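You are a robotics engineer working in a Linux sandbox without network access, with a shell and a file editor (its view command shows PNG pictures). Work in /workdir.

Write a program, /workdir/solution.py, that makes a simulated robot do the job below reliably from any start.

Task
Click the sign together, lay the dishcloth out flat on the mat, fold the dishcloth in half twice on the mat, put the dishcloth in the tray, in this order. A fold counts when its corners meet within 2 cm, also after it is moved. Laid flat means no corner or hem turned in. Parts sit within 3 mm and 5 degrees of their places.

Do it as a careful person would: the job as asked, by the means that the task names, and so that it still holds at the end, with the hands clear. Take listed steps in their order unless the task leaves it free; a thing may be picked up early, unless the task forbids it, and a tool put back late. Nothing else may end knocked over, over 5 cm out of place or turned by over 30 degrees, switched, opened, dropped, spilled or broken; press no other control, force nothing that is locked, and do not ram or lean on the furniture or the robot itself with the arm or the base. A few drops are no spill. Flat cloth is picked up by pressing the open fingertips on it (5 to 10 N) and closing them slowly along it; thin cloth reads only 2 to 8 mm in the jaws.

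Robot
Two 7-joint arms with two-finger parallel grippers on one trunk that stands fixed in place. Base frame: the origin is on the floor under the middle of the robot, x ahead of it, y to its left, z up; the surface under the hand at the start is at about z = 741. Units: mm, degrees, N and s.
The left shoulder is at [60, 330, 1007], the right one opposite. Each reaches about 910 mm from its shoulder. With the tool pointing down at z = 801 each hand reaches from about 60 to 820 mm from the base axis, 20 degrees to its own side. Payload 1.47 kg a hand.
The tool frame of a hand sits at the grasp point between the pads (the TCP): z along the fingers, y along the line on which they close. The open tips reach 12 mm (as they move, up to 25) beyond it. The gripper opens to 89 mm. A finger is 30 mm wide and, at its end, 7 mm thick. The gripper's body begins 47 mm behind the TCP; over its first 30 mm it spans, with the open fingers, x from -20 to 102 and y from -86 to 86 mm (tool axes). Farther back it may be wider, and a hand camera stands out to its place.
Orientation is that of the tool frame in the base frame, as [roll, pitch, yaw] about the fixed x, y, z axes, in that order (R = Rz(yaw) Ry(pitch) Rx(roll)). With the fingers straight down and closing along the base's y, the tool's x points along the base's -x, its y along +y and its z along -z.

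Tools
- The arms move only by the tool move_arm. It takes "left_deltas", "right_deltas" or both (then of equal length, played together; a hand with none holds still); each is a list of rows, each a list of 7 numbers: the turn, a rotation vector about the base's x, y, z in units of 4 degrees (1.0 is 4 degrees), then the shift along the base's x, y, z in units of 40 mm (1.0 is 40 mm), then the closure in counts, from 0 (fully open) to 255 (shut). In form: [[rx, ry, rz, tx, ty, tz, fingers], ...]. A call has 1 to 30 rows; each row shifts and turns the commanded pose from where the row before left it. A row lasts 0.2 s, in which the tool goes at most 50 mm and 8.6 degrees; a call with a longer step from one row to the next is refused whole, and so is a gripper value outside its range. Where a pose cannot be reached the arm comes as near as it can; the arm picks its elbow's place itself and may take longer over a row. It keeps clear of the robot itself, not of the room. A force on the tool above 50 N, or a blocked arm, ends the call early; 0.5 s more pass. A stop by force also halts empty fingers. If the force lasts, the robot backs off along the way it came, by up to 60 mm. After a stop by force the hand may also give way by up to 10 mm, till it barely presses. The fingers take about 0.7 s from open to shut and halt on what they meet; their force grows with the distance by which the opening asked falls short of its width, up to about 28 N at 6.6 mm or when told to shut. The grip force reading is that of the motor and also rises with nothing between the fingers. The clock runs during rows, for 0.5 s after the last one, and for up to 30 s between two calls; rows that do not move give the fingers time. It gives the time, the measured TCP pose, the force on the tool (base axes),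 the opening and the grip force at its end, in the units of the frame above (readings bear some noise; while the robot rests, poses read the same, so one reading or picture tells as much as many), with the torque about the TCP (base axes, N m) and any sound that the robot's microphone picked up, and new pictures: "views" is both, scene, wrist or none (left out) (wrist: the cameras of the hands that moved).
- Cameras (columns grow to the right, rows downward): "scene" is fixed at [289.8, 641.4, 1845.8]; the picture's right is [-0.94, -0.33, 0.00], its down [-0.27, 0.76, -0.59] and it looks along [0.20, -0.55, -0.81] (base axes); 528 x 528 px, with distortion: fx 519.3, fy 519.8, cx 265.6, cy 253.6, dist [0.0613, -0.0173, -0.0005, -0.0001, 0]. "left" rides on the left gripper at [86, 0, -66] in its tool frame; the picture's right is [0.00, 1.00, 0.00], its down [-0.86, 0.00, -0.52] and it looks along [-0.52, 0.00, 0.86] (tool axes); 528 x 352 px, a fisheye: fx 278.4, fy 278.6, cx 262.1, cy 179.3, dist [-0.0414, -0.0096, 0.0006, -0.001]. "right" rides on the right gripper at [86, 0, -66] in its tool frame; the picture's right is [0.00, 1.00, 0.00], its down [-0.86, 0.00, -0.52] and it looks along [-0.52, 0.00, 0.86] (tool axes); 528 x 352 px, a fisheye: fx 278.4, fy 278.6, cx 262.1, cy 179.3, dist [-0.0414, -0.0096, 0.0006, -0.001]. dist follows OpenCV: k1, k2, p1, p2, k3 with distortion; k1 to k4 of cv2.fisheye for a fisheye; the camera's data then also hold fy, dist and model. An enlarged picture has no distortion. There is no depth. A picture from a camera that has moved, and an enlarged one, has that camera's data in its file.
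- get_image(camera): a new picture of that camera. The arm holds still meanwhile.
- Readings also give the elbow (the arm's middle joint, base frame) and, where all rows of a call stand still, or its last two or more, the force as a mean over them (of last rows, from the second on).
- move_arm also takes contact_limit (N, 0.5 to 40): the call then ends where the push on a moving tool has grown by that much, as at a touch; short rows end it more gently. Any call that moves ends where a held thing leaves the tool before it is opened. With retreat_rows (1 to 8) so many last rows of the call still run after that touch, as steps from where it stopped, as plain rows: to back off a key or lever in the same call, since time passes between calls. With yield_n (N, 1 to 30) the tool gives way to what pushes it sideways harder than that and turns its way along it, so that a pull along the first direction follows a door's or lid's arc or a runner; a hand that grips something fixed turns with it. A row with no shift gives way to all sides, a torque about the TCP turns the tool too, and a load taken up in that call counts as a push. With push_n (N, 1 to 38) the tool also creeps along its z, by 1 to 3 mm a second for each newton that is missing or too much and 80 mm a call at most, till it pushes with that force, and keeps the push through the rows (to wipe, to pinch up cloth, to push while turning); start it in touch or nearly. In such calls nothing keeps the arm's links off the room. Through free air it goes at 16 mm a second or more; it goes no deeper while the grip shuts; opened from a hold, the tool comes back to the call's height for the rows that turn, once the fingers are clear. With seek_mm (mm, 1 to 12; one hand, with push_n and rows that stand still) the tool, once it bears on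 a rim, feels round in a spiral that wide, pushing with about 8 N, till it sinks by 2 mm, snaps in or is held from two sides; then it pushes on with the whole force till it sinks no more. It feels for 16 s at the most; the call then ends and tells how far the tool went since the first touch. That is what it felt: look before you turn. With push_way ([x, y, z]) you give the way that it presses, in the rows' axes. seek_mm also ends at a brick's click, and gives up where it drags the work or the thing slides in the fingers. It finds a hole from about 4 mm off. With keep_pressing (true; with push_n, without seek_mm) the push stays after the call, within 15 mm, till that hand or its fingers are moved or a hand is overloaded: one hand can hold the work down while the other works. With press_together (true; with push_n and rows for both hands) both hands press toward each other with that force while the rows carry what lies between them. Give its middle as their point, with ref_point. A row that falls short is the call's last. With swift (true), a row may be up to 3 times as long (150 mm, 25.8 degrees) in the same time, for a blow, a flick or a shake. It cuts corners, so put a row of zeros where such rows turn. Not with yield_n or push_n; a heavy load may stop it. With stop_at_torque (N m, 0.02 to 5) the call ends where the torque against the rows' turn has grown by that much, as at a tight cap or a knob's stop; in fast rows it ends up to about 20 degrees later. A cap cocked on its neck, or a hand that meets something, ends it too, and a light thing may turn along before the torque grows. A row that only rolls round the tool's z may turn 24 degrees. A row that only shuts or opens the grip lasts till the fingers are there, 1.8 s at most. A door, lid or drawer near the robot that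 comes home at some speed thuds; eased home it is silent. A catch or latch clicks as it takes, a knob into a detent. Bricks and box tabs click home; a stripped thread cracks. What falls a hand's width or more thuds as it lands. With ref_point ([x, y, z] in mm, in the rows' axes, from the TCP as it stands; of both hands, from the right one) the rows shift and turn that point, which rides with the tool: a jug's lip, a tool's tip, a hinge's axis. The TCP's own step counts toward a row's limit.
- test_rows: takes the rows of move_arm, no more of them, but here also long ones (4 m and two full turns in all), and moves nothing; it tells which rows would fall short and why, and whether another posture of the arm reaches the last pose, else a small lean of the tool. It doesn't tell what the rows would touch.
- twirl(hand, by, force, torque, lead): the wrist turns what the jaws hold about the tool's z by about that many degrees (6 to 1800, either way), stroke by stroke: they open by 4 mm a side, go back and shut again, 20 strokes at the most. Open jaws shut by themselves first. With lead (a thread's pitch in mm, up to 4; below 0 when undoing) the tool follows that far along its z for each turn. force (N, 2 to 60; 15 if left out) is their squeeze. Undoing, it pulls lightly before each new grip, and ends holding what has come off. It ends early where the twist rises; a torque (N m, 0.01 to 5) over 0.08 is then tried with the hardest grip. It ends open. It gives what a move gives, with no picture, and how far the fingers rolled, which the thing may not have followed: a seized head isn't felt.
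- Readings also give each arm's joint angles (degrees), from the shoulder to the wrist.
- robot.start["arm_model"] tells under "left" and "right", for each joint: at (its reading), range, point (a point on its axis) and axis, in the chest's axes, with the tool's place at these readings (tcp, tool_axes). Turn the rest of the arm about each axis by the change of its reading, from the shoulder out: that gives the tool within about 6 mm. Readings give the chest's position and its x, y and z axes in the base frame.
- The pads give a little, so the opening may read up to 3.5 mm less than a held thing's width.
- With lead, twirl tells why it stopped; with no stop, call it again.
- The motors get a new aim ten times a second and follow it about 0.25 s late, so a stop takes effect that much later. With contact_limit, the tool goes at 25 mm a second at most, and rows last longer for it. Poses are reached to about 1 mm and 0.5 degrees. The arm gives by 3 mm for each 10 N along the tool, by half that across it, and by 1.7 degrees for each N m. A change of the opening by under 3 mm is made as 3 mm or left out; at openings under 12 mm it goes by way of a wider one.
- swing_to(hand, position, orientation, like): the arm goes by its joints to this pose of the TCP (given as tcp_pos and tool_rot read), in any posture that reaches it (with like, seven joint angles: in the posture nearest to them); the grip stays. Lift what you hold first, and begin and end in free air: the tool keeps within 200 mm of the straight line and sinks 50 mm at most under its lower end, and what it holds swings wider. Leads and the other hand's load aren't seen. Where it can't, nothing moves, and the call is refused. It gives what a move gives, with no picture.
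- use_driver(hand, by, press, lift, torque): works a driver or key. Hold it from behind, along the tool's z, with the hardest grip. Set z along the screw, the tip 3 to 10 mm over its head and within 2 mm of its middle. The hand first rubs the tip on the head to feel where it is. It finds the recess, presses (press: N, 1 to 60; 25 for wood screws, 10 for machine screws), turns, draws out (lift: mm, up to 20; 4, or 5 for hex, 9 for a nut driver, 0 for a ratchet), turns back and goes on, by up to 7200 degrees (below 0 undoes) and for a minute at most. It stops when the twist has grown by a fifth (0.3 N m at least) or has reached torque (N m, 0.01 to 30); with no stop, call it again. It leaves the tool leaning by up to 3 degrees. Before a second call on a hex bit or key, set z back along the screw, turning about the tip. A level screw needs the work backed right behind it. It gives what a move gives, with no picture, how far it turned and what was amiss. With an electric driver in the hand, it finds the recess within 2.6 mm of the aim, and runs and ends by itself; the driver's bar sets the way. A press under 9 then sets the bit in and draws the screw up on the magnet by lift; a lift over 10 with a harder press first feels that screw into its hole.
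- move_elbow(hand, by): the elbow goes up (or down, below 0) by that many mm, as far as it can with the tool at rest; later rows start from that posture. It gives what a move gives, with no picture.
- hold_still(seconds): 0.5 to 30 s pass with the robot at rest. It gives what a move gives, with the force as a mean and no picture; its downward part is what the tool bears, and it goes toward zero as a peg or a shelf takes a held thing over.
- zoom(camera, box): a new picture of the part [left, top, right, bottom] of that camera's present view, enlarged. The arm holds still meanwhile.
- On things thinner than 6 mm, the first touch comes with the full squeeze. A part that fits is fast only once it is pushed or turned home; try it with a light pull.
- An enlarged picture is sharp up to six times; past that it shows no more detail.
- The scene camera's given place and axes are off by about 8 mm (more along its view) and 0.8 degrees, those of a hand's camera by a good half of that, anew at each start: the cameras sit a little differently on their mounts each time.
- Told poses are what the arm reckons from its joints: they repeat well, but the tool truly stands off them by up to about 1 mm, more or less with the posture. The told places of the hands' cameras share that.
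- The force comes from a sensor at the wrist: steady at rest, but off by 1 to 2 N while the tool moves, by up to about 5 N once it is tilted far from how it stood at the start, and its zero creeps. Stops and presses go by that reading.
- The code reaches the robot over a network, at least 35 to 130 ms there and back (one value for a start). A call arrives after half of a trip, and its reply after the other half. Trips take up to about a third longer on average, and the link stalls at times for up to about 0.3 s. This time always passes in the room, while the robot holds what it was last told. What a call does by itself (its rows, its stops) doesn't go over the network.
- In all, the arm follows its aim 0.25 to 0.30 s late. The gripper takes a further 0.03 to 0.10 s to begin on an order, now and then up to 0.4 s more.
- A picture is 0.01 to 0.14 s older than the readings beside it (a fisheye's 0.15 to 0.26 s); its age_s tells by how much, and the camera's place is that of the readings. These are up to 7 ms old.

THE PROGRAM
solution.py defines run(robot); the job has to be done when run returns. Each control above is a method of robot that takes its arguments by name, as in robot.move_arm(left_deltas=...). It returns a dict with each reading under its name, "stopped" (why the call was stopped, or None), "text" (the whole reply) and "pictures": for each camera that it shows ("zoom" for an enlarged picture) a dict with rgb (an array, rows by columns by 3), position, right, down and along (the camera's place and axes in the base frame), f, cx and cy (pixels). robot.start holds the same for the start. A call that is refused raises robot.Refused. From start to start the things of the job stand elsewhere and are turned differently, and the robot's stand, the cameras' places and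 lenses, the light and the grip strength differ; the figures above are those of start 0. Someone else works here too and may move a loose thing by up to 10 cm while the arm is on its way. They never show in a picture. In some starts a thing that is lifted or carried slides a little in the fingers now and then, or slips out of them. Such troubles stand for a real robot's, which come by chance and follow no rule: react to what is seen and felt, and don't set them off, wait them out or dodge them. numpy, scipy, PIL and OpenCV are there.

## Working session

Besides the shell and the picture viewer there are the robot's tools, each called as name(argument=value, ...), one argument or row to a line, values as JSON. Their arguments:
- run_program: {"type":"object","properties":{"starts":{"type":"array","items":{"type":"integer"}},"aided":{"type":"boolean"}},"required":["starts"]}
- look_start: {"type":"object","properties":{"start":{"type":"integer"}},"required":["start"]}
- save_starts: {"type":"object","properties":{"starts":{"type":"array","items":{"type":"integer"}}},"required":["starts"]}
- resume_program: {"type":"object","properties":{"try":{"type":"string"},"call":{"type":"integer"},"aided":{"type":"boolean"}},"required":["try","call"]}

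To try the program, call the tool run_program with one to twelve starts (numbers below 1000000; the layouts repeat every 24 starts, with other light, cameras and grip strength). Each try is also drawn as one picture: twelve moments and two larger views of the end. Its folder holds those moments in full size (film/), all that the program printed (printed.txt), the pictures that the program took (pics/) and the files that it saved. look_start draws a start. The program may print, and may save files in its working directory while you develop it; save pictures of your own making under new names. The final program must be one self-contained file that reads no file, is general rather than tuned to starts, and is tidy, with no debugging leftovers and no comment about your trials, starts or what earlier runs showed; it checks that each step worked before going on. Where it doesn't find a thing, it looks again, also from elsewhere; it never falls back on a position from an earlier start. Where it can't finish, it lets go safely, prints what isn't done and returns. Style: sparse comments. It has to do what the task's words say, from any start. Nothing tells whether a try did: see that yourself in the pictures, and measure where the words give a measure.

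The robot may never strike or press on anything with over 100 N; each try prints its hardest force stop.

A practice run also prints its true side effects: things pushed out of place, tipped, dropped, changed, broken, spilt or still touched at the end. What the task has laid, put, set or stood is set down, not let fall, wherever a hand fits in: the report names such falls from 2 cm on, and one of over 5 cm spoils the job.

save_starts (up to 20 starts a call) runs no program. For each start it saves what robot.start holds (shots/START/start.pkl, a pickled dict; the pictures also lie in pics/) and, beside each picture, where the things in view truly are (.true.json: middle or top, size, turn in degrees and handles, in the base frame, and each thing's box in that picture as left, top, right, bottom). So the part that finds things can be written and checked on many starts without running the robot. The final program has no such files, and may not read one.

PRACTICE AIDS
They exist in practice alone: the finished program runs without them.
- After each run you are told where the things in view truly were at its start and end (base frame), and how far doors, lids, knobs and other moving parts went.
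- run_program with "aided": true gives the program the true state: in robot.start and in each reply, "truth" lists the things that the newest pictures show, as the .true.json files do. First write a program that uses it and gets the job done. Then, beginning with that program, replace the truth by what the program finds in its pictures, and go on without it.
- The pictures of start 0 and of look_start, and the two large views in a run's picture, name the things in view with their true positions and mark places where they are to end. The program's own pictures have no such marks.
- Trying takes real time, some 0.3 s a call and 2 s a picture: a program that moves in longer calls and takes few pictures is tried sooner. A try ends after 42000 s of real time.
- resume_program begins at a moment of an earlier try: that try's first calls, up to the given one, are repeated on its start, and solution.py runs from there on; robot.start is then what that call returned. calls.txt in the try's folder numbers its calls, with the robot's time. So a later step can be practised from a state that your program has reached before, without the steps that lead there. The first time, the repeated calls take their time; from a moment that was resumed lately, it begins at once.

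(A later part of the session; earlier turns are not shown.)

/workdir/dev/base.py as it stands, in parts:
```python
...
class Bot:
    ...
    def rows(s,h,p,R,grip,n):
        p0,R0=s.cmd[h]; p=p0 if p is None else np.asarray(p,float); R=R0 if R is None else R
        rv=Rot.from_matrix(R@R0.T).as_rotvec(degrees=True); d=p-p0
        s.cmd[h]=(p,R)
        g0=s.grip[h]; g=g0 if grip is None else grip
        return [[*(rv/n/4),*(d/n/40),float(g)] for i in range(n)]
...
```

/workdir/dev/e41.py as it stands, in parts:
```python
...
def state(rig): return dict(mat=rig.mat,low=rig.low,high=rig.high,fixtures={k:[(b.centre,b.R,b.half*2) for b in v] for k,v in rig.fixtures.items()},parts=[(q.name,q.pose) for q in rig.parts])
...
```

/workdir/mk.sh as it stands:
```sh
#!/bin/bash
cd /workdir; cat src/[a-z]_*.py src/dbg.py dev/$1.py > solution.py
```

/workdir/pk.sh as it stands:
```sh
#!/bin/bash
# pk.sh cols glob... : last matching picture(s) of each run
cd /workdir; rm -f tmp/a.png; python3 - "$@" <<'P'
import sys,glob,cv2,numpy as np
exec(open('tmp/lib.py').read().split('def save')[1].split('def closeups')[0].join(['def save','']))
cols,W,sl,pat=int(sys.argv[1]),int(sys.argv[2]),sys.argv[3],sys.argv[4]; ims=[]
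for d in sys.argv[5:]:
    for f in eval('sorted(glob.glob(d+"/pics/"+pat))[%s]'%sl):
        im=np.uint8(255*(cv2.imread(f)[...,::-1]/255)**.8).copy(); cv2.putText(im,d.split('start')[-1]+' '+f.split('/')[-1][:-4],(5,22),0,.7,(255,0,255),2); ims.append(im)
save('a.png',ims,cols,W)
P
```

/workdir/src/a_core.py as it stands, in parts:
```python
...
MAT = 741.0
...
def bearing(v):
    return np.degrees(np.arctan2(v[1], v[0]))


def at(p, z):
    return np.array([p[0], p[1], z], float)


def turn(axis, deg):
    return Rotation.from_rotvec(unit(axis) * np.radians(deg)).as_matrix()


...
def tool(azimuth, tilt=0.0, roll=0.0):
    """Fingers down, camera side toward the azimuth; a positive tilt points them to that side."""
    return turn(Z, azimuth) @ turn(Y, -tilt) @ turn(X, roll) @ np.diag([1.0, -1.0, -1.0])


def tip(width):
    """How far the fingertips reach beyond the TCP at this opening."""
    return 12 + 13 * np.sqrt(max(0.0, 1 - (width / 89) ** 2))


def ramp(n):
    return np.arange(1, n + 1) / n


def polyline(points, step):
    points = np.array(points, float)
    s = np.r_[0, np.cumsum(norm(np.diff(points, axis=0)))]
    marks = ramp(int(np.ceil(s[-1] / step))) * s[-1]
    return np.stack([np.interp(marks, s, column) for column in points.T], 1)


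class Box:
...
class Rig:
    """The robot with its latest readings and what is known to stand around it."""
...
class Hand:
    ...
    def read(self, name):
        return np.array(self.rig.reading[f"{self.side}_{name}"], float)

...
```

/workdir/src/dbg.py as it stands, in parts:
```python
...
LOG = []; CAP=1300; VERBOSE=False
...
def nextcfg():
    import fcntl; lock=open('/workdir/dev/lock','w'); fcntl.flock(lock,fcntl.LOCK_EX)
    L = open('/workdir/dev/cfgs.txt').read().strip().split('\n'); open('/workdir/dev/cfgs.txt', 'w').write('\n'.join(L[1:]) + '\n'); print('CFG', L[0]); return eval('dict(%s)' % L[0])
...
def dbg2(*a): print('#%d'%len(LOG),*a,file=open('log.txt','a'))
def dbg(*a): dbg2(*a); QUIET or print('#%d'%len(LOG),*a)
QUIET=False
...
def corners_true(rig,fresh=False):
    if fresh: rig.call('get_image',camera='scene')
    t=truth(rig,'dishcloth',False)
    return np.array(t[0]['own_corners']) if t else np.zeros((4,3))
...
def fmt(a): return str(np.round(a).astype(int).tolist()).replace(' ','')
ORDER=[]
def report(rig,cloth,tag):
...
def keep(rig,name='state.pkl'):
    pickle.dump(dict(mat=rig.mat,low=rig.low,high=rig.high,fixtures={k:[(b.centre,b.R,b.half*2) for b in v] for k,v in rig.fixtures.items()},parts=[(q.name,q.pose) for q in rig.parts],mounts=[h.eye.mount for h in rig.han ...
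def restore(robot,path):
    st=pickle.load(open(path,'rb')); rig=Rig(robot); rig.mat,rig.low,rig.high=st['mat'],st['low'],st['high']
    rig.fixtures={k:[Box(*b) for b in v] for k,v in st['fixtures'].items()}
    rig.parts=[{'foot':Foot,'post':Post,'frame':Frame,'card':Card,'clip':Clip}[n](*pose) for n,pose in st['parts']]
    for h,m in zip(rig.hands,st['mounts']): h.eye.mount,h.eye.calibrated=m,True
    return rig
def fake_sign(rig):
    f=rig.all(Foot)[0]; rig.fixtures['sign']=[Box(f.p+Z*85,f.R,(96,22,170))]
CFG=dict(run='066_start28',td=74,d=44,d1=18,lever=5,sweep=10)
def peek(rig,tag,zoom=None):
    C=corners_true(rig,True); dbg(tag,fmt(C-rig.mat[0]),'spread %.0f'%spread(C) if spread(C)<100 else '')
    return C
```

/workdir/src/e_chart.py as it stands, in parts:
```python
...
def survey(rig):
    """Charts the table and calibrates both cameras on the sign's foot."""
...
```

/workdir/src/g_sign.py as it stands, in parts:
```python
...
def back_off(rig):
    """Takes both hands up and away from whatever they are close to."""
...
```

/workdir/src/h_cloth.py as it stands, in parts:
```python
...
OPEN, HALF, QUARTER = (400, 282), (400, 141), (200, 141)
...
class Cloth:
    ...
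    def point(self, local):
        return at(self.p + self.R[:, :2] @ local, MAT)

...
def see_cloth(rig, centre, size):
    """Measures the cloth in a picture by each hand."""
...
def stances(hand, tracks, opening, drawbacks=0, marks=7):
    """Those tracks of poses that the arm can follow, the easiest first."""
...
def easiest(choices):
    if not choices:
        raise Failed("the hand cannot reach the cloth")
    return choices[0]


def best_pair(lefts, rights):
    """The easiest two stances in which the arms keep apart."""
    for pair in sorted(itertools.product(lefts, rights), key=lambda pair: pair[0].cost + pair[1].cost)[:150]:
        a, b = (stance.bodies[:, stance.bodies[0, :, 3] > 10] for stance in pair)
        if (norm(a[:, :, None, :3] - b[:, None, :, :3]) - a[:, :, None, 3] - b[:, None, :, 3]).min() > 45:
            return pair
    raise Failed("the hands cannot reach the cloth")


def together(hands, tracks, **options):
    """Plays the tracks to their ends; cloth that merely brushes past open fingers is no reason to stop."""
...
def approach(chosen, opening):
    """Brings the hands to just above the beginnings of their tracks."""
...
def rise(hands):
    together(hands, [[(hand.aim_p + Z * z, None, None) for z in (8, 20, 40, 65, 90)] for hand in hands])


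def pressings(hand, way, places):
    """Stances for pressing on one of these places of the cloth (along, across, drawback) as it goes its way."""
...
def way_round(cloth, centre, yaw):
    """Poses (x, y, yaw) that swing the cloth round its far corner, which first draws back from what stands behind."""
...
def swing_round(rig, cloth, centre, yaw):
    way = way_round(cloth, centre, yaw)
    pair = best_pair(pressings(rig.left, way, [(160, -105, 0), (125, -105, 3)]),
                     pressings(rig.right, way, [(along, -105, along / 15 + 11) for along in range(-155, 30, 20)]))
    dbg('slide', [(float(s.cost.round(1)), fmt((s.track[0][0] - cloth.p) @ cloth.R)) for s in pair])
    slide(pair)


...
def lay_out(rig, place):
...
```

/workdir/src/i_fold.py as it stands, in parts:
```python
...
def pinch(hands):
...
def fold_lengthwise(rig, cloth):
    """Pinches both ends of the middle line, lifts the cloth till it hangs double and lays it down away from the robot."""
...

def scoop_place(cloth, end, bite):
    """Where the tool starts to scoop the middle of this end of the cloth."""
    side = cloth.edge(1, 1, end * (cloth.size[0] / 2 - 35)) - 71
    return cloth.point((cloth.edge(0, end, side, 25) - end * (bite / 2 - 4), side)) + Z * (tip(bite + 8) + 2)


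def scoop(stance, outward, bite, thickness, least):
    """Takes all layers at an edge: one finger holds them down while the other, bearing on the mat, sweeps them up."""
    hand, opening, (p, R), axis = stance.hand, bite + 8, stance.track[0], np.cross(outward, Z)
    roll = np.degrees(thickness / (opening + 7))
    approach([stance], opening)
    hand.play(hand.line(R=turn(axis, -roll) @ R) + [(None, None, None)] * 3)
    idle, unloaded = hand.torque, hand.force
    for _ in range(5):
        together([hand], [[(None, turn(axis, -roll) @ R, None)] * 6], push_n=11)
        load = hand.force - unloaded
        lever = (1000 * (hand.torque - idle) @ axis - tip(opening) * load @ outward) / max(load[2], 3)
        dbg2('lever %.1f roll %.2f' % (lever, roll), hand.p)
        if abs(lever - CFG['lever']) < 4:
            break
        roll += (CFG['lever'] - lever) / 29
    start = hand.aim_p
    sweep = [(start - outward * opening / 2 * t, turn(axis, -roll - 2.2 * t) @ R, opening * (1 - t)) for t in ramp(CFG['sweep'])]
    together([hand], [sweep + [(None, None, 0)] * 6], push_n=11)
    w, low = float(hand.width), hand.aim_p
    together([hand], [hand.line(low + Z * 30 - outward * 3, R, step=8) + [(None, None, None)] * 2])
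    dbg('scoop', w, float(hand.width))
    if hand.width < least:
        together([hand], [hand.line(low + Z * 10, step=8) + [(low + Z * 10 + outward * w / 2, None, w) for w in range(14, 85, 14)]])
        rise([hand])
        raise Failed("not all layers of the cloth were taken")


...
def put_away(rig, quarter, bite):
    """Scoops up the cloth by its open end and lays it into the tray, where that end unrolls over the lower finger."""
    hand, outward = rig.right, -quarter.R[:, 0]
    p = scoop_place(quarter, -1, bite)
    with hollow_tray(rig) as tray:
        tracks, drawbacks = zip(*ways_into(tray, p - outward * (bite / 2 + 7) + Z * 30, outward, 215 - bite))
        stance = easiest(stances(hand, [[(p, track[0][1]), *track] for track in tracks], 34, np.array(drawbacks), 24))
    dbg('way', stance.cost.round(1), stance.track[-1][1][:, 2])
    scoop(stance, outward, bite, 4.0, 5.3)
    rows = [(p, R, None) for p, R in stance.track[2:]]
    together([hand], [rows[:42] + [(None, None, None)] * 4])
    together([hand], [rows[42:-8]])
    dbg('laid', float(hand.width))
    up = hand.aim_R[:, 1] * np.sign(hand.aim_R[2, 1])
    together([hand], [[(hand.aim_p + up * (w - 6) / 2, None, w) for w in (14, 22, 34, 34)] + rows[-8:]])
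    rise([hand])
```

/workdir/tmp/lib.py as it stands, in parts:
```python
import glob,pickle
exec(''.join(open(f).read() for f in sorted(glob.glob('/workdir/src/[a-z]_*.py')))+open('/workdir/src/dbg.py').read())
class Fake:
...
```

View /workdir/tmp/a.png

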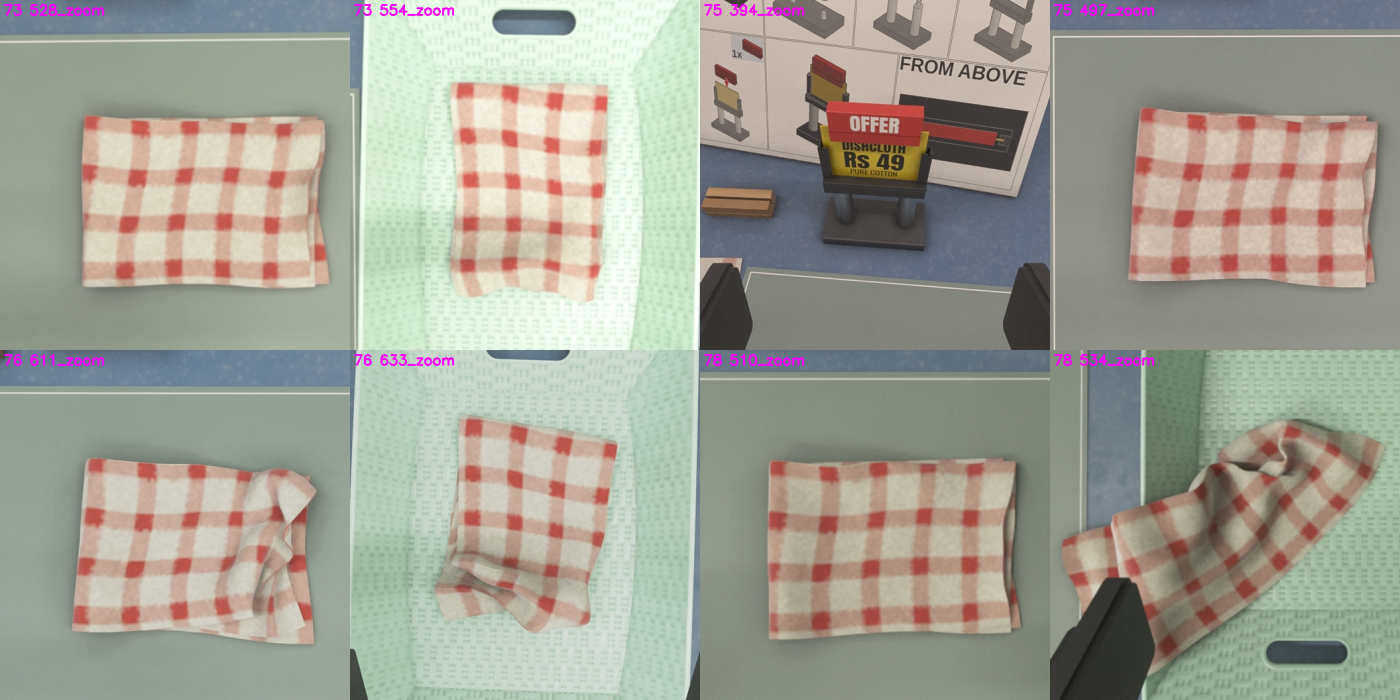

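```bash
cd /workdir; grep -l -i spine dev/*.py runs/*/printed.txt; for d in runs/06[6-9]* runs/07[0-9]*; do echo "== $d: $(grep -h -E '^CFG' $d/printed.txt | cut -c1-130)"; grep -h -E '^#' $d/printed.txt | tail -3 | cut -c1-140; done | tail -75
```

```text
== runs/066_start28: 
#196 quarter match 0.98 area 1.05 yaw 90.0 true [[22,-58,2],[24,-52,3],[26,-66,6],[28,-57,12]] err [[-11,9],[-9,15],[-7,1],[-5,10]]
#197 done [[22,-58,2],[24,-52,3],[26,-66,6],[28,-57,12]] spread 14
#198 end
== runs/066_start33: 
#181 quarter match 0.89 area 0.99 yaw 90.0 true [[-6,-60,2],[-4,-50,3],[-19,-85,4],[-20,12,6]] err [[-4,22],[-2,32],[-17,-3],[-18,94]]
#182 done [[-6,-60,2],[-4,-50,3],[-19,-85,4],[-20,12,6]] spread 97
#183 end
== runs/066_start35: 
#185 quarter match 0.91 area 0.97 yaw 86.0 true [[-7,-78,1],[-2,-70,3],[-33,-84,1],[-61,21,16]] err [[-7,-1],[-2,7],[-33,-7],[-61,98]]
#186 done [[-7,-78,1],[-2,-70,3],[-33,-84,1],[-61,21,16]] 
#188 end
== runs/066_start42: 
#119 end
== runs/067_start28: CFG run='066_start28',td=50
#13 start [[22,-58,2],[24,-52,3],[26,-66,6],[28,-57,12]] spread 14
== runs/068_start28: CFG run='066_start28',td=64,ta=50
#13 start [[22,-58,2],[24,-52,3],[26,-66,6],[28,-57,12]] spread 14
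== runs/069_start28: CFG run='066_start28',td=40,ta=45
#13 start [[22,-58,2],[24,-52,3],[26,-66,6],[28,-57,12]] spread 14
== runs/070_start28: CFG run='066_start28',td=50
#25 over [[-147,-485,56],[-186,-462,56],[-202,-454,42],[-207,-469,77]] spread 66
#27 laid [[-53,-475,5],[-48,-458,6],[-64,-458,5],[-38,-474,13]] spread 32
#35 done [[-50,-476,5],[-47,-458,6],[-63,-459,5],[-38,-474,13]] spread 30
== runs/071_start33: CFG run='066_start33'
#32 w 8.1 tipz 742.2 lever -7.2 [ 0.8  2.  11.3]
#34 w 3.6 tipz 741.9 lever -2.0 [0.9 2.  9.8]
#40 up [[6,-179,2],[7,-170,3],[-3,184,68],[-16,208,36]] 
== runs/072_start33: CFG run='066_start33',d=50,steps=1,look=False
#23 lever 5.8 roll 0.92 [406.1  32.1 762.8] [-2.3  0.4 10. ]
#24 w 5.7 tipz 742.5 lever -2.5 [ 2.   1.5 10.6]
#28 up [[4,-188,2],[7,-177,3],[14,163,88],[12,165,83]] 
== runs/073_start33: CFG run='066_start33',d=42,steps=1,look=False
#24 lever 7.5 roll 1.58 [406.1  37.1 764.6] [-2.8  2.2 10.5]
#25 w 6.8 tipz 741.9 lever -6.7 [ 0.   2.9 10.7]
#29 up [[4,-190,2],[6,-181,3],[10,165,97],[5,158,88]] 
== runs/074_start28: CFG run='066_start28',td=56,ta=50,th=4.5,tdt=2
#25 over [[-179,-381,218],[-177,-379,238],[-175,-388,230],[-179,-393,253]] spread 37
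#27 laid [[116,-392,10],[117,-389,29],[119,-398,21],[117,-404,45]] spread 37
#36 done [[121,-392,6],[142,-396,6],[152,-396,7],[154,-400,18]] spread 36
== runs/075_start28: CFG run='066_start28',td=72,ta=50,th=4.5,tdt=2
#26 over [[-176,-387,203],[-177,-388,213],[-174,-384,211],[-177,-387,236]] spread 33
#28 laid [[121,-396,13],[119,-398,23],[122,-394,21],[118,-397,46]] spread 33
#37 done [[150,-403,4],[144,-395,15],[153,-394,6],[153,-393,18]] spread 17
== runs/076_start28: CFG run='066_start28',d=72,a=35
#30 w 14.7 tipz 744.3 lever -7.1 [ 0.2 -0.6  9.1]
#32 w 10.9 tipz 744.0 lever -9.4 [ 0.2 -2.9 10.9]
#38 up [[30,-47,13],[22,5,90],[25,2,85],[27,-2,103]] 
== runs/077_start28: CFG ta=105
#24 hang 7.0
#27 laid [[156,-371,11],[149,-368,15],[155,-374,12],[156,-377,25]] spread 15
#36 done [[165,-351,4],[160,-346,6],[173,-345,9],[171,-342,10]] spread 13
== runs/078_start28: CFG ta=70,td=78,shut=11,tn=6,wait=3
#24 hang 12.5
#27 laid [[-174,-371,15],[-217,-408,0],[35,-330,20],[126,-378,53]] 
#36 done [[-172,-374,19],[-214,-411,0],[41,-330,19],[170,-397,4]] 
== runs/079_start28: CFG ta=95,td=62,shut=11
#23 hang 10.9
#26 laid [[-77,-324,25],[-40,-357,4],[149,-374,4],[148,-378,11]] 
#35 done [[-77,-324,25],[-40,-357,4],[153,-360,4],[154,-355,6]] 
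```

```bash
cd /workdir
python3 - <<'E'
import re
s=open('src/i_fold.py').read()
s=s.replace('''    hand, outward = rig.right, -quarter.R[:, 0]
    p = scoop_place(quarter, -1, bite)''','''    hand, outward = rig.right, quarter.R[:, 0] * CFG['end']
    p = scoop_place(quarter, CFG['end'], bite)''')
s=s.replace("scoop(stance, outward, bite, 4.0, 5.3)","scoop(stance, outward, bite, 4.0, CFG['least'])")
s=s.replace('''    together([hand], [rows[:42] + [(None, None, None)] * 4])
''','''    together([hand], [rows[:42] + [(None, None, None)] * 4]); peek(rig, 'hang')
''')
open('src/i_fold.py','w').write(s)
s=open('src/dbg.py').read()
s=s.replace("lever=5,sweep=10)","lever=5,sweep=10,end=-1,least=0)")
open('src/dbg.py','w').write(s)
E
for s in 73 75 78; do grep -E "quarter|strip|scoop" runs/101_start$s/log.txt | cut -c1-150; grep -n -B1 -A1 "" runs/101_start$s/calls.txt | sed -n 1p >/dev/null; done; sed -n 515,530p runs/101_start73/calls.txt | cut -c1-100
```

```text
#444 strip [[-44,-205,2],[-42,-199,1],[-36,202,1],[-40,196,3]]
#444 strip m0.96 a1.01 yaw 90 top-bottom [-2,-6,1] [-4,-6,2]
#453 scoop 6.5 5.6
#479 quarter [[-49,-75,2],[-47,-69,1],[-49,-58,6],[-51,-63,4]]
#479 quarter m1.00 a1.05 yaw 90 L2,3,4-L1 [[6,2,1],[-6,4,3],[-11,2,5]] SPREAD 17
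#490 scoop 7.8 7.1
#408 strip [[-45,-189,2],[-44,-182,1],[-33,218,1],[-38,213,3]]
#408 strip m0.95 a1.00 yaw 89 top-bottom [-1,-7,1] [-5,-5,2]
#419 scoop 7.6 4.3
#447 quarter [[-51,-53,2],[-49,-47,1],[-47,-45,6],[-55,-46,4]]
#447 quarter m0.99 a1.04 yaw 88 L2,3,4-L1 [[6,2,1],[-1,6,3],[-2,-2,5]] SPREAD 10
#457 scoop 12.9 11.6
#420 strip [[-46,-204,2],[-44,-198,1],[-35,203,1],[-39,199,3]]
#420 strip m0.97 a1.01 yaw 90 top-bottom [-2,-6,1] [-4,-4,2]
#433 scoop 8.0 6.0
#462 quarter [[-46,-94,2],[-43,-88,1],[-43,-85,6],[-50,-86,4]]
#462 quarter m0.99 a1.04 yaw 90 L2,3,4-L1 [[6,3,1],[-2,7,3],[-3,0,5]] SPREAD 10
#471 scoop 12.0 11.2
```

```bash
cd /workdir; sed -n 477,483p runs/101_start73/calls.txt | cut -c1-100; cat > dev/cfgs.txt <<'E'
run='101_start75',stage='quarter',end=1,lever=-15
run='101_start78',stage='quarter',end=1,lever=-15,td=56
E
./mk.sh e54; grep -c "CFG\['end'\]" solution.py
```

```text
477 737.0 s hold_still
478 737.1 s get_image
479 737.9 s get_image
480 738.0 s zoom
481 739.2 s move_arm
482 740.9 s swing_to
483 742.5 s move_arm
2
```

resume_program(
  try="101_start75",
  call=447,
  aided=true,
)

```text
start 75: the program crashed; ended at 792 s after 36 calls; force stops 0; side effects: none; picture: runs/102_start75/film.png
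truly, at the start (base frame, mm): card frame middle [620.0, -316.0, 769.0], turned -156.0 degrees; offer card middle [679.0, 106.0, 778.0], turned -88.0 degrees; header clip middle [637.0, 122.0, 755.0], turned -90.0 degrees; sign post middle [657.0, -143.0, 749.0], turned 165.0 degrees; sign post middle [663.0, -226.0, 749.0], turned -94.0 degrees; dishcloth middle [408.0, 213.0, 740.0], its own corners [[218.0, 345.0, 702.0], [217.0, 64.0, 725.0], [614.0, 87.0, 741.0], [593.0, 368.0, 741.0]], 100% lying open; mat top [440.0, -150.0, 741.0], turned -90.0 degrees; show tray top [544.0, -545.0, 744.0], turned -101.0 degrees; card block middle [677.0, 106.0, 750.0], turned -88.0 degrees; sign foot middle [665.0, -50.0, 752.0], turned -90.0 degrees; leaflet middle [838.0, -18.0, 873.0], turned -98.0 degrees
truly, at the end (base frame, mm): card frame middle [665.0, -50.0, 842.0], turned -90.0 degrees; offer card middle [666.0, -49.0, 860.0], turned -90.0 degrees; header clip middle [667.0, -50.0, 895.0], turned 90.0 degrees; sign post middle [665.0, -82.0, 790.0], turned -150.0 degrees; sign post middle [665.0, -18.0, 790.0], turned -152.0 degrees; dishcloth middle [564.0, -554.0, 754.0], its own corners [[609.0, -648.0, 745.0], [612.0, -633.0, 745.0], [645.0, -633.0, 770.0], [634.0, -609.0, 745.0]], 26% lying open; mat top [440.0, -150.0, 741.0], turned -90.0 degrees; show tray top [544.0, -545.0, 744.0], turned -101.0 degrees; tray middle [544.0, -545.0, 771.0], turned -101.0 degrees
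CFG run='101_start75',stage='quarter',end=1,lever=-15
#21 quarter m0.92 a0.98 yaw 88 L2,3,4-L1 [[7,2,1],[10,-43,3],[-6,-38,39]] SPREAD 56
#22 way 3.3 [ 0.69 -0.14 -0.71]
#29 scoop 9.2 7.3
#32 hang [[226,-512,90],[228,-498,82],[251,-504,83],[239,-492,69]] spread 32
#33 laid 7.3
Trying again: no camera can be brought over the tray.
Trying again: no camera can be brought over the tray.
Trying again: no camera can be brought over the tray.
FAILED it failed three times
Traceback (most recent call last):
  File "solution.py", line 2019, in run
    for h in rig.hands: h.park()
                        ~~~~~~^^
  File "solution.py", line 398, in park
    self.go(p, tool(self.outward(p)))
    ~~~~~~~^^^^^^^^^^^^^^^^^^^^^^^^^^
  File "solution.py", line 386, in go
    for posture in self.route(q)[1:]:
                   ~~~~~~~~~~^^^
  File "solution.py", line 355, in route
    raise Failed(f"no clear way for the {self.side} arm")
<run_path>.Failed: no clear way for the right arm
```

View /workdir/runs/102_start75/film.png

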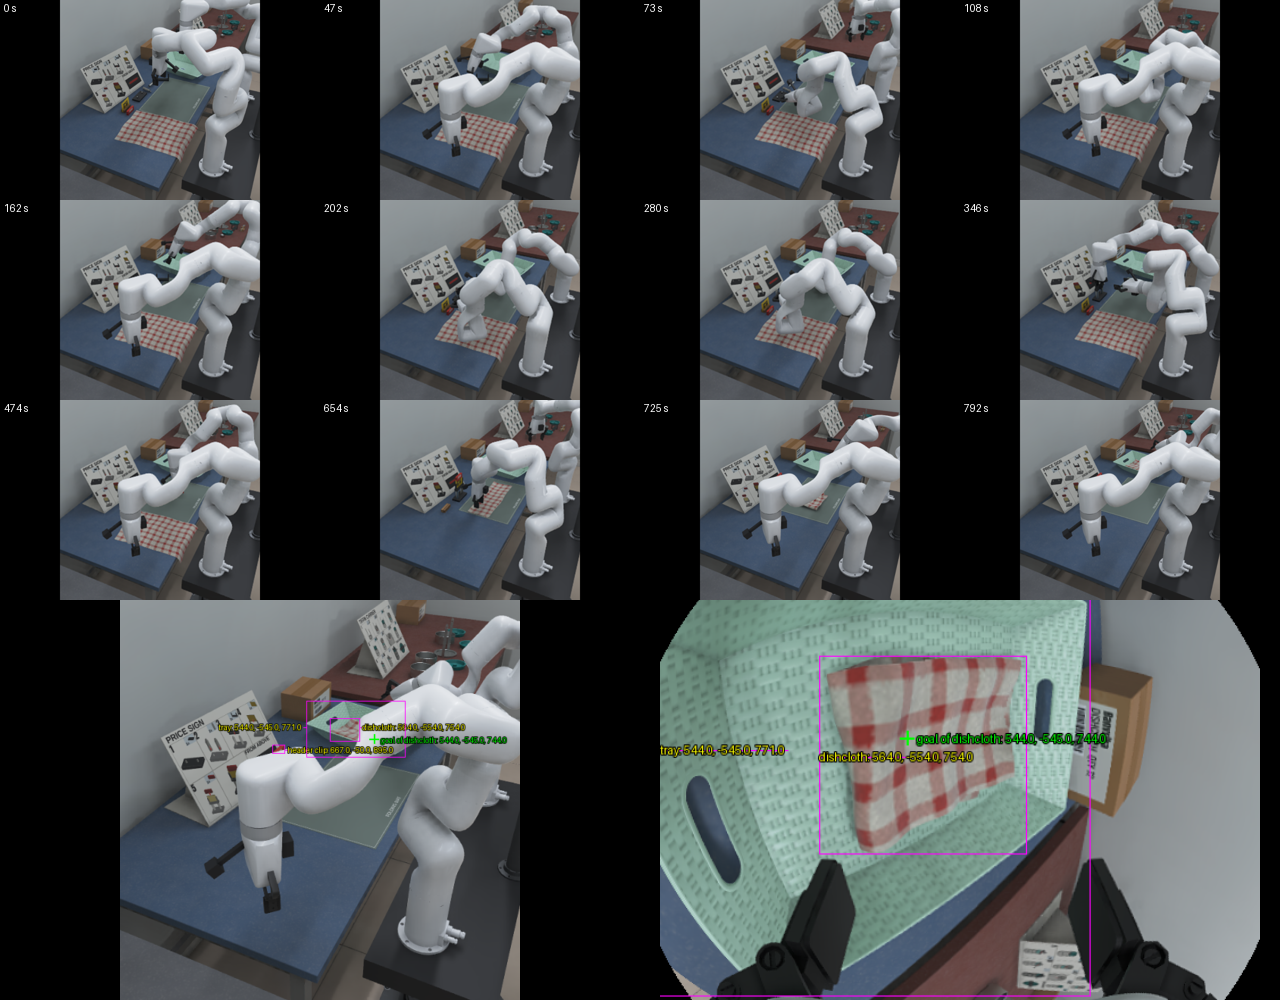

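```bash
cd /workdir; for s in 72 79 80 81; do grep -E "open|slide|square" runs/101_start$s/log.txt | cut -c1-130 | head -14 | grep -v '^#[0-9]* open \[' ; done; cat > tmp/t_swing.py <<'E'
exec(open('/workdir/tmp/lib.py').read())
import sys
class C: pass
for n in range(24):
    f=Fake(n); T={t['name']:t for t in json.load(open(glob.glob(f'/workdir/shots/{n}/pics/*scene*.true.json')[0]))}
    rig=Rig(f); M=np.array(T['mat']['top']); rig.mat=(M,0.); rig.low=np.array([M[0]-200,-900]); rig.fixtures={}
    rig.fixtures['sign']=[Box(at(M+[225,100,0],825),np.eye(3),(55,110,170))]
    K=np.array(T['dishcloth']['own_corners'])[:,:2]; far=K[np.argsort(K[:,0])[2:]]; far=far[np.argsort(far[:,1])]
    c=C(); c.yaw=bearing(far[1]-far[0])-90; c.R=turn(Z,c.yaw); c.p=at(far.mean(0),MAT)-c.R[:,0]*200
    way=way_round(c,M,90.)
    L=pressings(rig.left,way,[(160,-105,0),(125,-105,3)])
    R=pressings(rig.right,way,[(along,-105,along/15+11) for along in range(-155,30,20)])
    try: pair=best_pair(L,R); r=[(round(float(s.cost),1),fmt((s.track[0][0]-c.p)@c.R)) for s in pair]
    except Failed: r='FAIL'
    print(n,fmt(M[:2]),round(c.yaw),fmt((c.p-M)[:2]),len(L),len(R),r)
E
python3 tmp/t_swing.py
```

```text
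#436 open m0.87 a0.89 yaw -22 at [-32,350] warp 7 err 53
#448 open m0.87 a0.88 yaw -22 at [-32,350] warp 6 err 53
#459 open m0.87 a0.88 yaw -22 at [-32,350] warp 6 err 53
#373 open m0.88 a0.90 yaw -20 at [-30,386] warp 4 err 49
#385 open m0.87 a0.89 yaw -20 at [-28,384] warp 9 err 47
#396 open m0.87 a0.89 yaw -20 at [-30,384] warp 8 err 49
#394 open m0.83 a0.87 yaw -24 at [-28,312] warp 19 err 52
#404 open m0.82 a0.86 yaw -20 at [-28,312] warp 9 err 50
#413 open m0.82 a0.86 yaw -20 at [-28,312] warp 4 err 50
#599 open m0.91 a0.94 yaw 1 at [34,425] warp 5 err 9
#599 slide [(3.1, '[160,-105,24]'), (4.4, '[-115,-105,24]')]
#620 open m0.86 a0.91 yaw 88 at [-2,3] warp 34 err 23
#620 square (1, 0) [[-27,-36],[9,-1],[1,6],[3,-8]]
#642 open m0.88 a0.92 yaw 94 at [14,1] warp 22 err 18
#642 square (2, 3) [[-21,4],[-3,-4],[19,-1],[18,30]]
#664 open m0.88 a0.92 yaw 90 at [0,11] warp 9 err 6
#664 square (1, 0) [[-9,-11],[-4,-2],[-1,1],[0,-3]]
#686 open m0.89 a0.93 yaw 90 at [6,5] warp 8 err 6Traceback (most recent call last):
  File "/workdir/tmp/t_swing.py", line 5, in <module>
    f=Fake(n); T={t['name']:t for t in json.load(open(glob.glob(f'/workdir/shots/{n}/pics/*scene*.true.json')[0]))}
                  ~^^^^^^^^
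TypeError: string indices must be integers, not 'str'
```

```bash
cd /workdir; sed -i "s/for t in json.load(open(glob.glob(f'\/workdir\/shots\/{n}\/pics\/\*scene\*.true.json')\[0\]))}/for t in json.load(open(glob.glob(f'\/workdir\/shots\/{n}\/pics\/*scene*.true.json')[0]))['things']}/" tmp/t_swing.py; python3 tmp/t_swing.py; grep -E "open|slide|square" runs/101_start81/log.txt | cut -c1-130 | tail -14; ./pk.sh 3 1500 "-6::2" "*_right.png" runs/101_start81
```

```text
0 [490,-100] -21 [-36,354] 15 57 [(7.9, '[160,-96,27]'), (6.2, '[-75,-105,23]')]
1 [490,0] -1 [-16,345] 18 66 [(0.8, '[160,-105,23]'), (3.5, '[-115,-105,23]')]
2 [490,-100] -4 [-45,341] 20 67 [(1.3, '[160,-105,23]'), (4.9, '[-95,-105,23]')]
3 [440,-150] 4 [-36,363] 20 82 [(0.2, '[160,-105,23]'), (3.6, '[-115,-105,23]')]
4 [440,-150] -17 [-42,421] 16 56 [(8.0, '[160,-96,27]'), (6.2, '[-75,-105,23]')]
5 [440,-50] 13 [-44,357] 20 86 [(0.2, '[160,-105,23]'), (2.2, '[-135,-105,23]')]
6 [440,50] -9 [-22,326] 17 53 [(0.8, '[160,-105,23]'), (4.9, '[-95,-105,23]')]
7 [390,-50] -19 [-32,388] 20 47 [(9.7, '[166,-99,27]'), (6.3, '[-75,-105,23]')]
8 [440,0] -21 [-37,307] 18 48 [(9.0, '[160,-96,27]'), (6.3, '[-75,-105,23]')]
9 [440,-150] 2 [27,428] 20 82 [(0.2, '[160,-105,23]'), (2.2, '[-135,-105,23]')]
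10 [490,-50] 7 [-33,362] 20 82 [(0.2, '[160,-105,23]'), (2.2, '[-135,-105,23]')]
11 [440,50] -14 [-45,411] 16 10 [(0.1, '[160,-105,23]'), (14.4, '[-75,-114,27]')]
12 [440,-50] -7 [-59,334] 20 57 [(8.1, '[166,-99,27]'), (6.2, '[-75,-105,23]')]
13 [390,-50] -14 [-31,390] 20 58 [(1.3, '[160,-105,23]'), (4.9, '[-95,-105,23]')]
14 [540,-50] -23 [-35,359] 15 42 [(1.0, '[160,-105,23]'), (14.0, '[-81,-111,27]')]
15 [440,0] 24 [37,401] 20 63 [(0.1, '[160,-105,23]'), (0.8, '[-155,-105,23]')]
16 [490,-100] -4 [-19,359] 19 75 [(1.3, '[160,-105,23]'), (3.5, '[-115,-105,23]')]
17 [440,0] -3 [-63,329] 20 54 [(8.6, '[166,-99,27]'), (6.2, '[-75,-105,23]')]
18 [490,50] 6 [-39,399] 18 18 [(0.1, '[160,-105,23]'), (11.3, '[-121,-111,27]')]
19 [490,50] 11 [-20,409] 18 26 [(0.1, '[160,-105,23]'), (3.1, '[-155,-105,23]')]
20 [440,-50] 3 [-33,381] 20 72 [(0.2, '[160,-105,23]'), (3.5, '[-115,-105,23]')]
21 [440,-50] 20 [-30,438] 20 79 [(0.2, '[160,-105,23]'), (0.9, '[-155,-105,23]')]
22 [440,0] -9 [-40,338] 18 60 [(0.9, '[160,-105,23]'), (4.9, '[-95,-105,23]')]
23 [490,-50] 7 [-38,295] 19 79 [(1.3, '[160,-105,23]'), (3.5, '[-115,-105,23]')]
#620 open m0.86 a0.91 yaw 88 at [-2,3] warp 34 err 23
#620 square (1, 0) [[-27,-36],[9,-1],[1,6],[3,-8]]
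#642 open [[-110,-218,1],[131,-190,2],[133,205,1],[-147,183,1]]
#642 open m0.88 a0.92 yaw 94 at [14,1] warp 22 err 18
#642 square (2, 3) [[-21,4],[-3,-4],[19,-1],[18,30]]
#664 open [[-141,-198,1],[125,-191,3],[136,205,1],[-145,204,1]]
#664 open m0.88 a0.92 yaw 90 at [0,11] warp 9 err 6
#664 square (1, 0) [[-9,-11],[-4,-2],[-1,1],[0,-3]]
#686 open [[-129,-206,1],[136,-196,3],[137,204,1],[-143,194,1]]
#686 open m0.89 a0.93 yaw 90 at [6,5] warp 8 err 6
#686 square (2, 3) [[-4,0],[-3,2],[8,4],[7,8]]
#708 open [[-138,-198,1],[129,-190,3],[135,209,1],[-146,204,1]]
#708 open m0.89 a0.93 yaw 90 at [2,13] warp 8 err 5
#708 square (1, 0) [[-11,-7],[-9,-2],[-1,0],[-1,0]]
```

View /workdir/tmp/a.png

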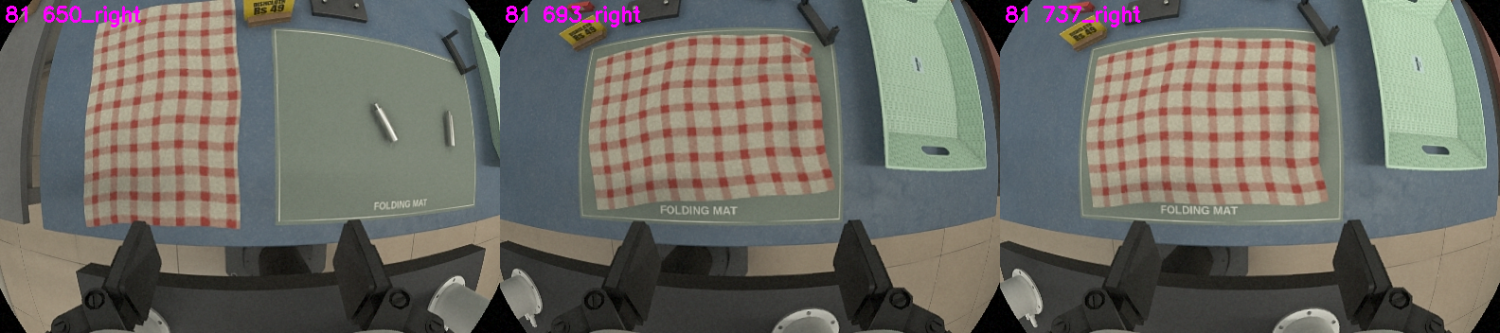

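```bash
cd /workdir; python3 - <<'E'
s=open('src/h_cloth.py').read()
s=s.replace("key=lambda pair: pair[0].cost + pair[1].cost)[:150]:","key=lambda pair: pair[0].cost + pair[1].cost)[:1500]:")
open('src/h_cloth.py','w').write(s)
E
cat > tmp/t_swing2.py <<'E'
exec(open('/workdir/tmp/lib.py').read())
class C: pass
for n,yaw,d in ((72,-22,(-32,350)),(79,-20,(-30,386)),(80,-24,(-28,312)),(80,-20,(-28,312)),(72,-28,(-40,330)),(79,-28,(-45,430))):
    rig=restore(Fake(n%24),f'/workdir/runs/101_start{n}/state.pkl'); M=rig.mat[0]
    c=C(); c.yaw=yaw; c.R=turn(Z,c.yaw); c.p=M+(*d,0)
    way=way_round(c,M,90.); t=time.time()
    L=pressings(rig.left,way,[(160,-105,0),(125,-105,3),(160,-60,3)])
    R=pressings(rig.right,way,[(along,-105,along/15+11) for along in range(-155,30,20)])
    try: pair=best_pair(L,R); r=[(round(float(s.cost),1),fmt((s.track[0][0]-c.p)@c.R)) for s in pair]
    except Failed: r='FAIL'
    print(n,fmt(M[:2]),round(c.yaw),fmt((c.p-M)[:2]),len(L),len(R),r,round(time.time()-t,1))
E
python3 tmp/t_swing2.py
```

```text
72 [490,-98] -22 [-32,350] 30 59 [(7.9, '[160,-96,27]'), (6.2, '[-75,-105,23]')] 1.4
79 [390,-48] -20 [-30,386] 35 49 [(3.5, '[160,-60,23]'), (6.3, '[-75,-105,23]')] 1.1
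80 [440,2] -24 [-28,312] 33 50 [(8.6, '[166,-99,27]'), (6.3, '[-75,-105,23]')] 1.4
80 [440,2] -20 [-28,312] 32 52 [(8.6, '[166,-99,27]'), (6.3, '[-75,-105,23]')] 1.4
72 [490,-98] -28 [-40,330] 30 44 [(8.1, '[166,-99,27]'), (7.6, '[-55,-105,23]')] 1.4
79 [390,-48] -28 [-45,430] 31 35 [(0.2, '[160,-105,23]'), (16.8, '[-55,-114,27]')] 1.3
```

```bash
cd /workdir; python3 - <<'E'
s=open('src/h_cloth.py').read()
s=s.replace("[(160, -105, 0), (125, -105, 3)]","[(160, -105, 0), (125, -105, 3), (160, -60, 3)]")
open('src/h_cloth.py','w').write(s)
s=open('src/i_fold.py').read()
a=s.index("    idle, unloaded = hand.torque"); b=s.index("    w, low = float(hand.width)")
s=s[:a]+'''    idle, unloaded = hand.torque, hand.force
    push = CFG['push']; aim = (CFG['share'] - 0.5) * (opening + 7)
    for _ in range(5):
        together([hand], [[(None, turn(axis, -roll) @ R, None)] * 6], push_n=push)
        load = hand.force - unloaded
        lever = (1000 * (hand.torque - idle) @ axis - tip(opening) * load @ outward) / max(load[2], 3)
        dbg2('lever %.1f aim %.1f roll %.2f' % (lever, aim, roll), hand.p, load, hand.width)
        if abs(lever - aim) < 4:
            break
        roll += (aim - lever) * push / 320
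    start = hand.aim_p
    sweep = [(start - outward * opening / 2 * t, turn(axis, -roll - CFG['droll'] * t) @ R, opening * (1 - t)) for t in ramp(CFG['sweep'])]
    together([hand], [sweep + [(None, None, 0)] * 6], push_n=push)
'''+s[b:]
s=s.replace("    dbg('scoop', w, float(hand.width))\n","    dbg2('scoop', w, float(hand.width)); CFG['read'] = w, float(hand.width); CFG['C'] = corners_true(hand.rig, True)\n")
s=s.replace('''def scoop_place(''','''def spread_again(rig, strip):
    """Pinches the upper layer near its corners, lifts the cloth till it hangs open and lays it down toward the robot."""
    along = strip.R[:, 0]
    away = np.cross(along, Z)
    far = (rig.mat[0] - strip.point((0, 24))) @ away + 170
    lift = [(far * t, 222 * t) for t in ramp(20)] + [(far, 222)] * 4
    lay = polyline([(far, 222), (far - 25, 205), (far - 130, 130), (far - 265, 6)], 16)
    choices = [stances(hand, [[(strip.point((hand.sign * 160, 24)) + away * d + Z * (z + tip(50)), tool(bearing(along) + spin))
                               for d, z in [(0, 0), *lift, *lay]] for spin in (0, 180)], 50) for hand in rig.hands]
    hands = approach(best_pair(*choices), 50)
    pinch(hands)
    starts = [hand.aim_p for hand in hands]
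    for path in (lift, lay):
        together(hands, [[(p + away * d + Z * z, None, None) for d, z in path] for p in starts])
    together(hands, [[(hand.aim_p - away * w / 2, None, w) for w in (10, 20, 30, 40, 50, 60, 70, 70)] for hand in hands])
    rise(hands)


def scoop_place(''')
open('src/i_fold.py','w').write(s)
s=open('src/dbg.py').read()
s=s.replace("lever=5,sweep=10,","push=11,share=.58,droll=2.2,sweep=10,")
open('src/dbg.py','w').write(s)
E
cat > dev/e55.py <<'E'
TRIALS=dict(A={},B=dict(push=20,share=.3),C=dict(push=20,share=.5),D=dict(share=.3),E=dict(d=60),F=dict(push=20,share=.4,d=60),G=dict(sweep=3),H=dict(push=28,share=.35))
def run(robot):
    global QUIET,CAP; QUIET=True; c=CFG; c.update(nextcfg()); base=dict(c)
    rig=Rig(robot); survey(rig); fake_sign(rig); keep(rig); order=c['order']
    try:
        for k in range(len(order)//2):
            fold_lengthwise(rig,lay_out(rig,rig.mat[0]+Y*(0 if k else 350)))
            strip=see_cloth(rig,rig.mat[0]+X*35,HALF); report(rig,strip,'strip'); C0=corners_true(rig); O=list(ORDER)
            print('#%d strip m%.2f'%(len(LOG),strip.match),fmt(C0[O[1]]-C0[O[0]]),fmt(C0[O[2]]-C0[O[3]]),end=' ')
            for hand,name in zip(rig.hands,order[2*k:]):
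                c.update(base); c.update(TRIALS[name]); out=strip.R[:,0]*hand.sign; p=scoop_place(strip,hand.sign,c['d'])
                try: scoop(easiest(stances(hand,[[(p,tool(bearing(out)+spin))]*2 for spin in (90,-90)],56)),out,c['d'],1.6,99)
                except Failed as why:
                    if 'layers' not in str(why): print(why); back_off(rig); continue
                b,t=(O[3],O[2]) if hand.sign>0 else (O[0],O[1]); D=(c['C']-C0)@np.array([out,np.cross(Z,out),Z]).T
                print('|',name,*c['read'],fmt(D[b]),fmt(D[t]),end=' ')
            print()
            spread_again(rig,strip); peek(rig,'spread')
    except (Failed,Hopeless) as why: print('FAILED',why)
E
cat > dev/cfgs.txt <<'E'
order='ABCDEFGH'
order='HGFEDCBA'
order='CAFHBGED'
order='DEHBAFCG'
E
./mk.sh e55
```

```text
(no output)
```

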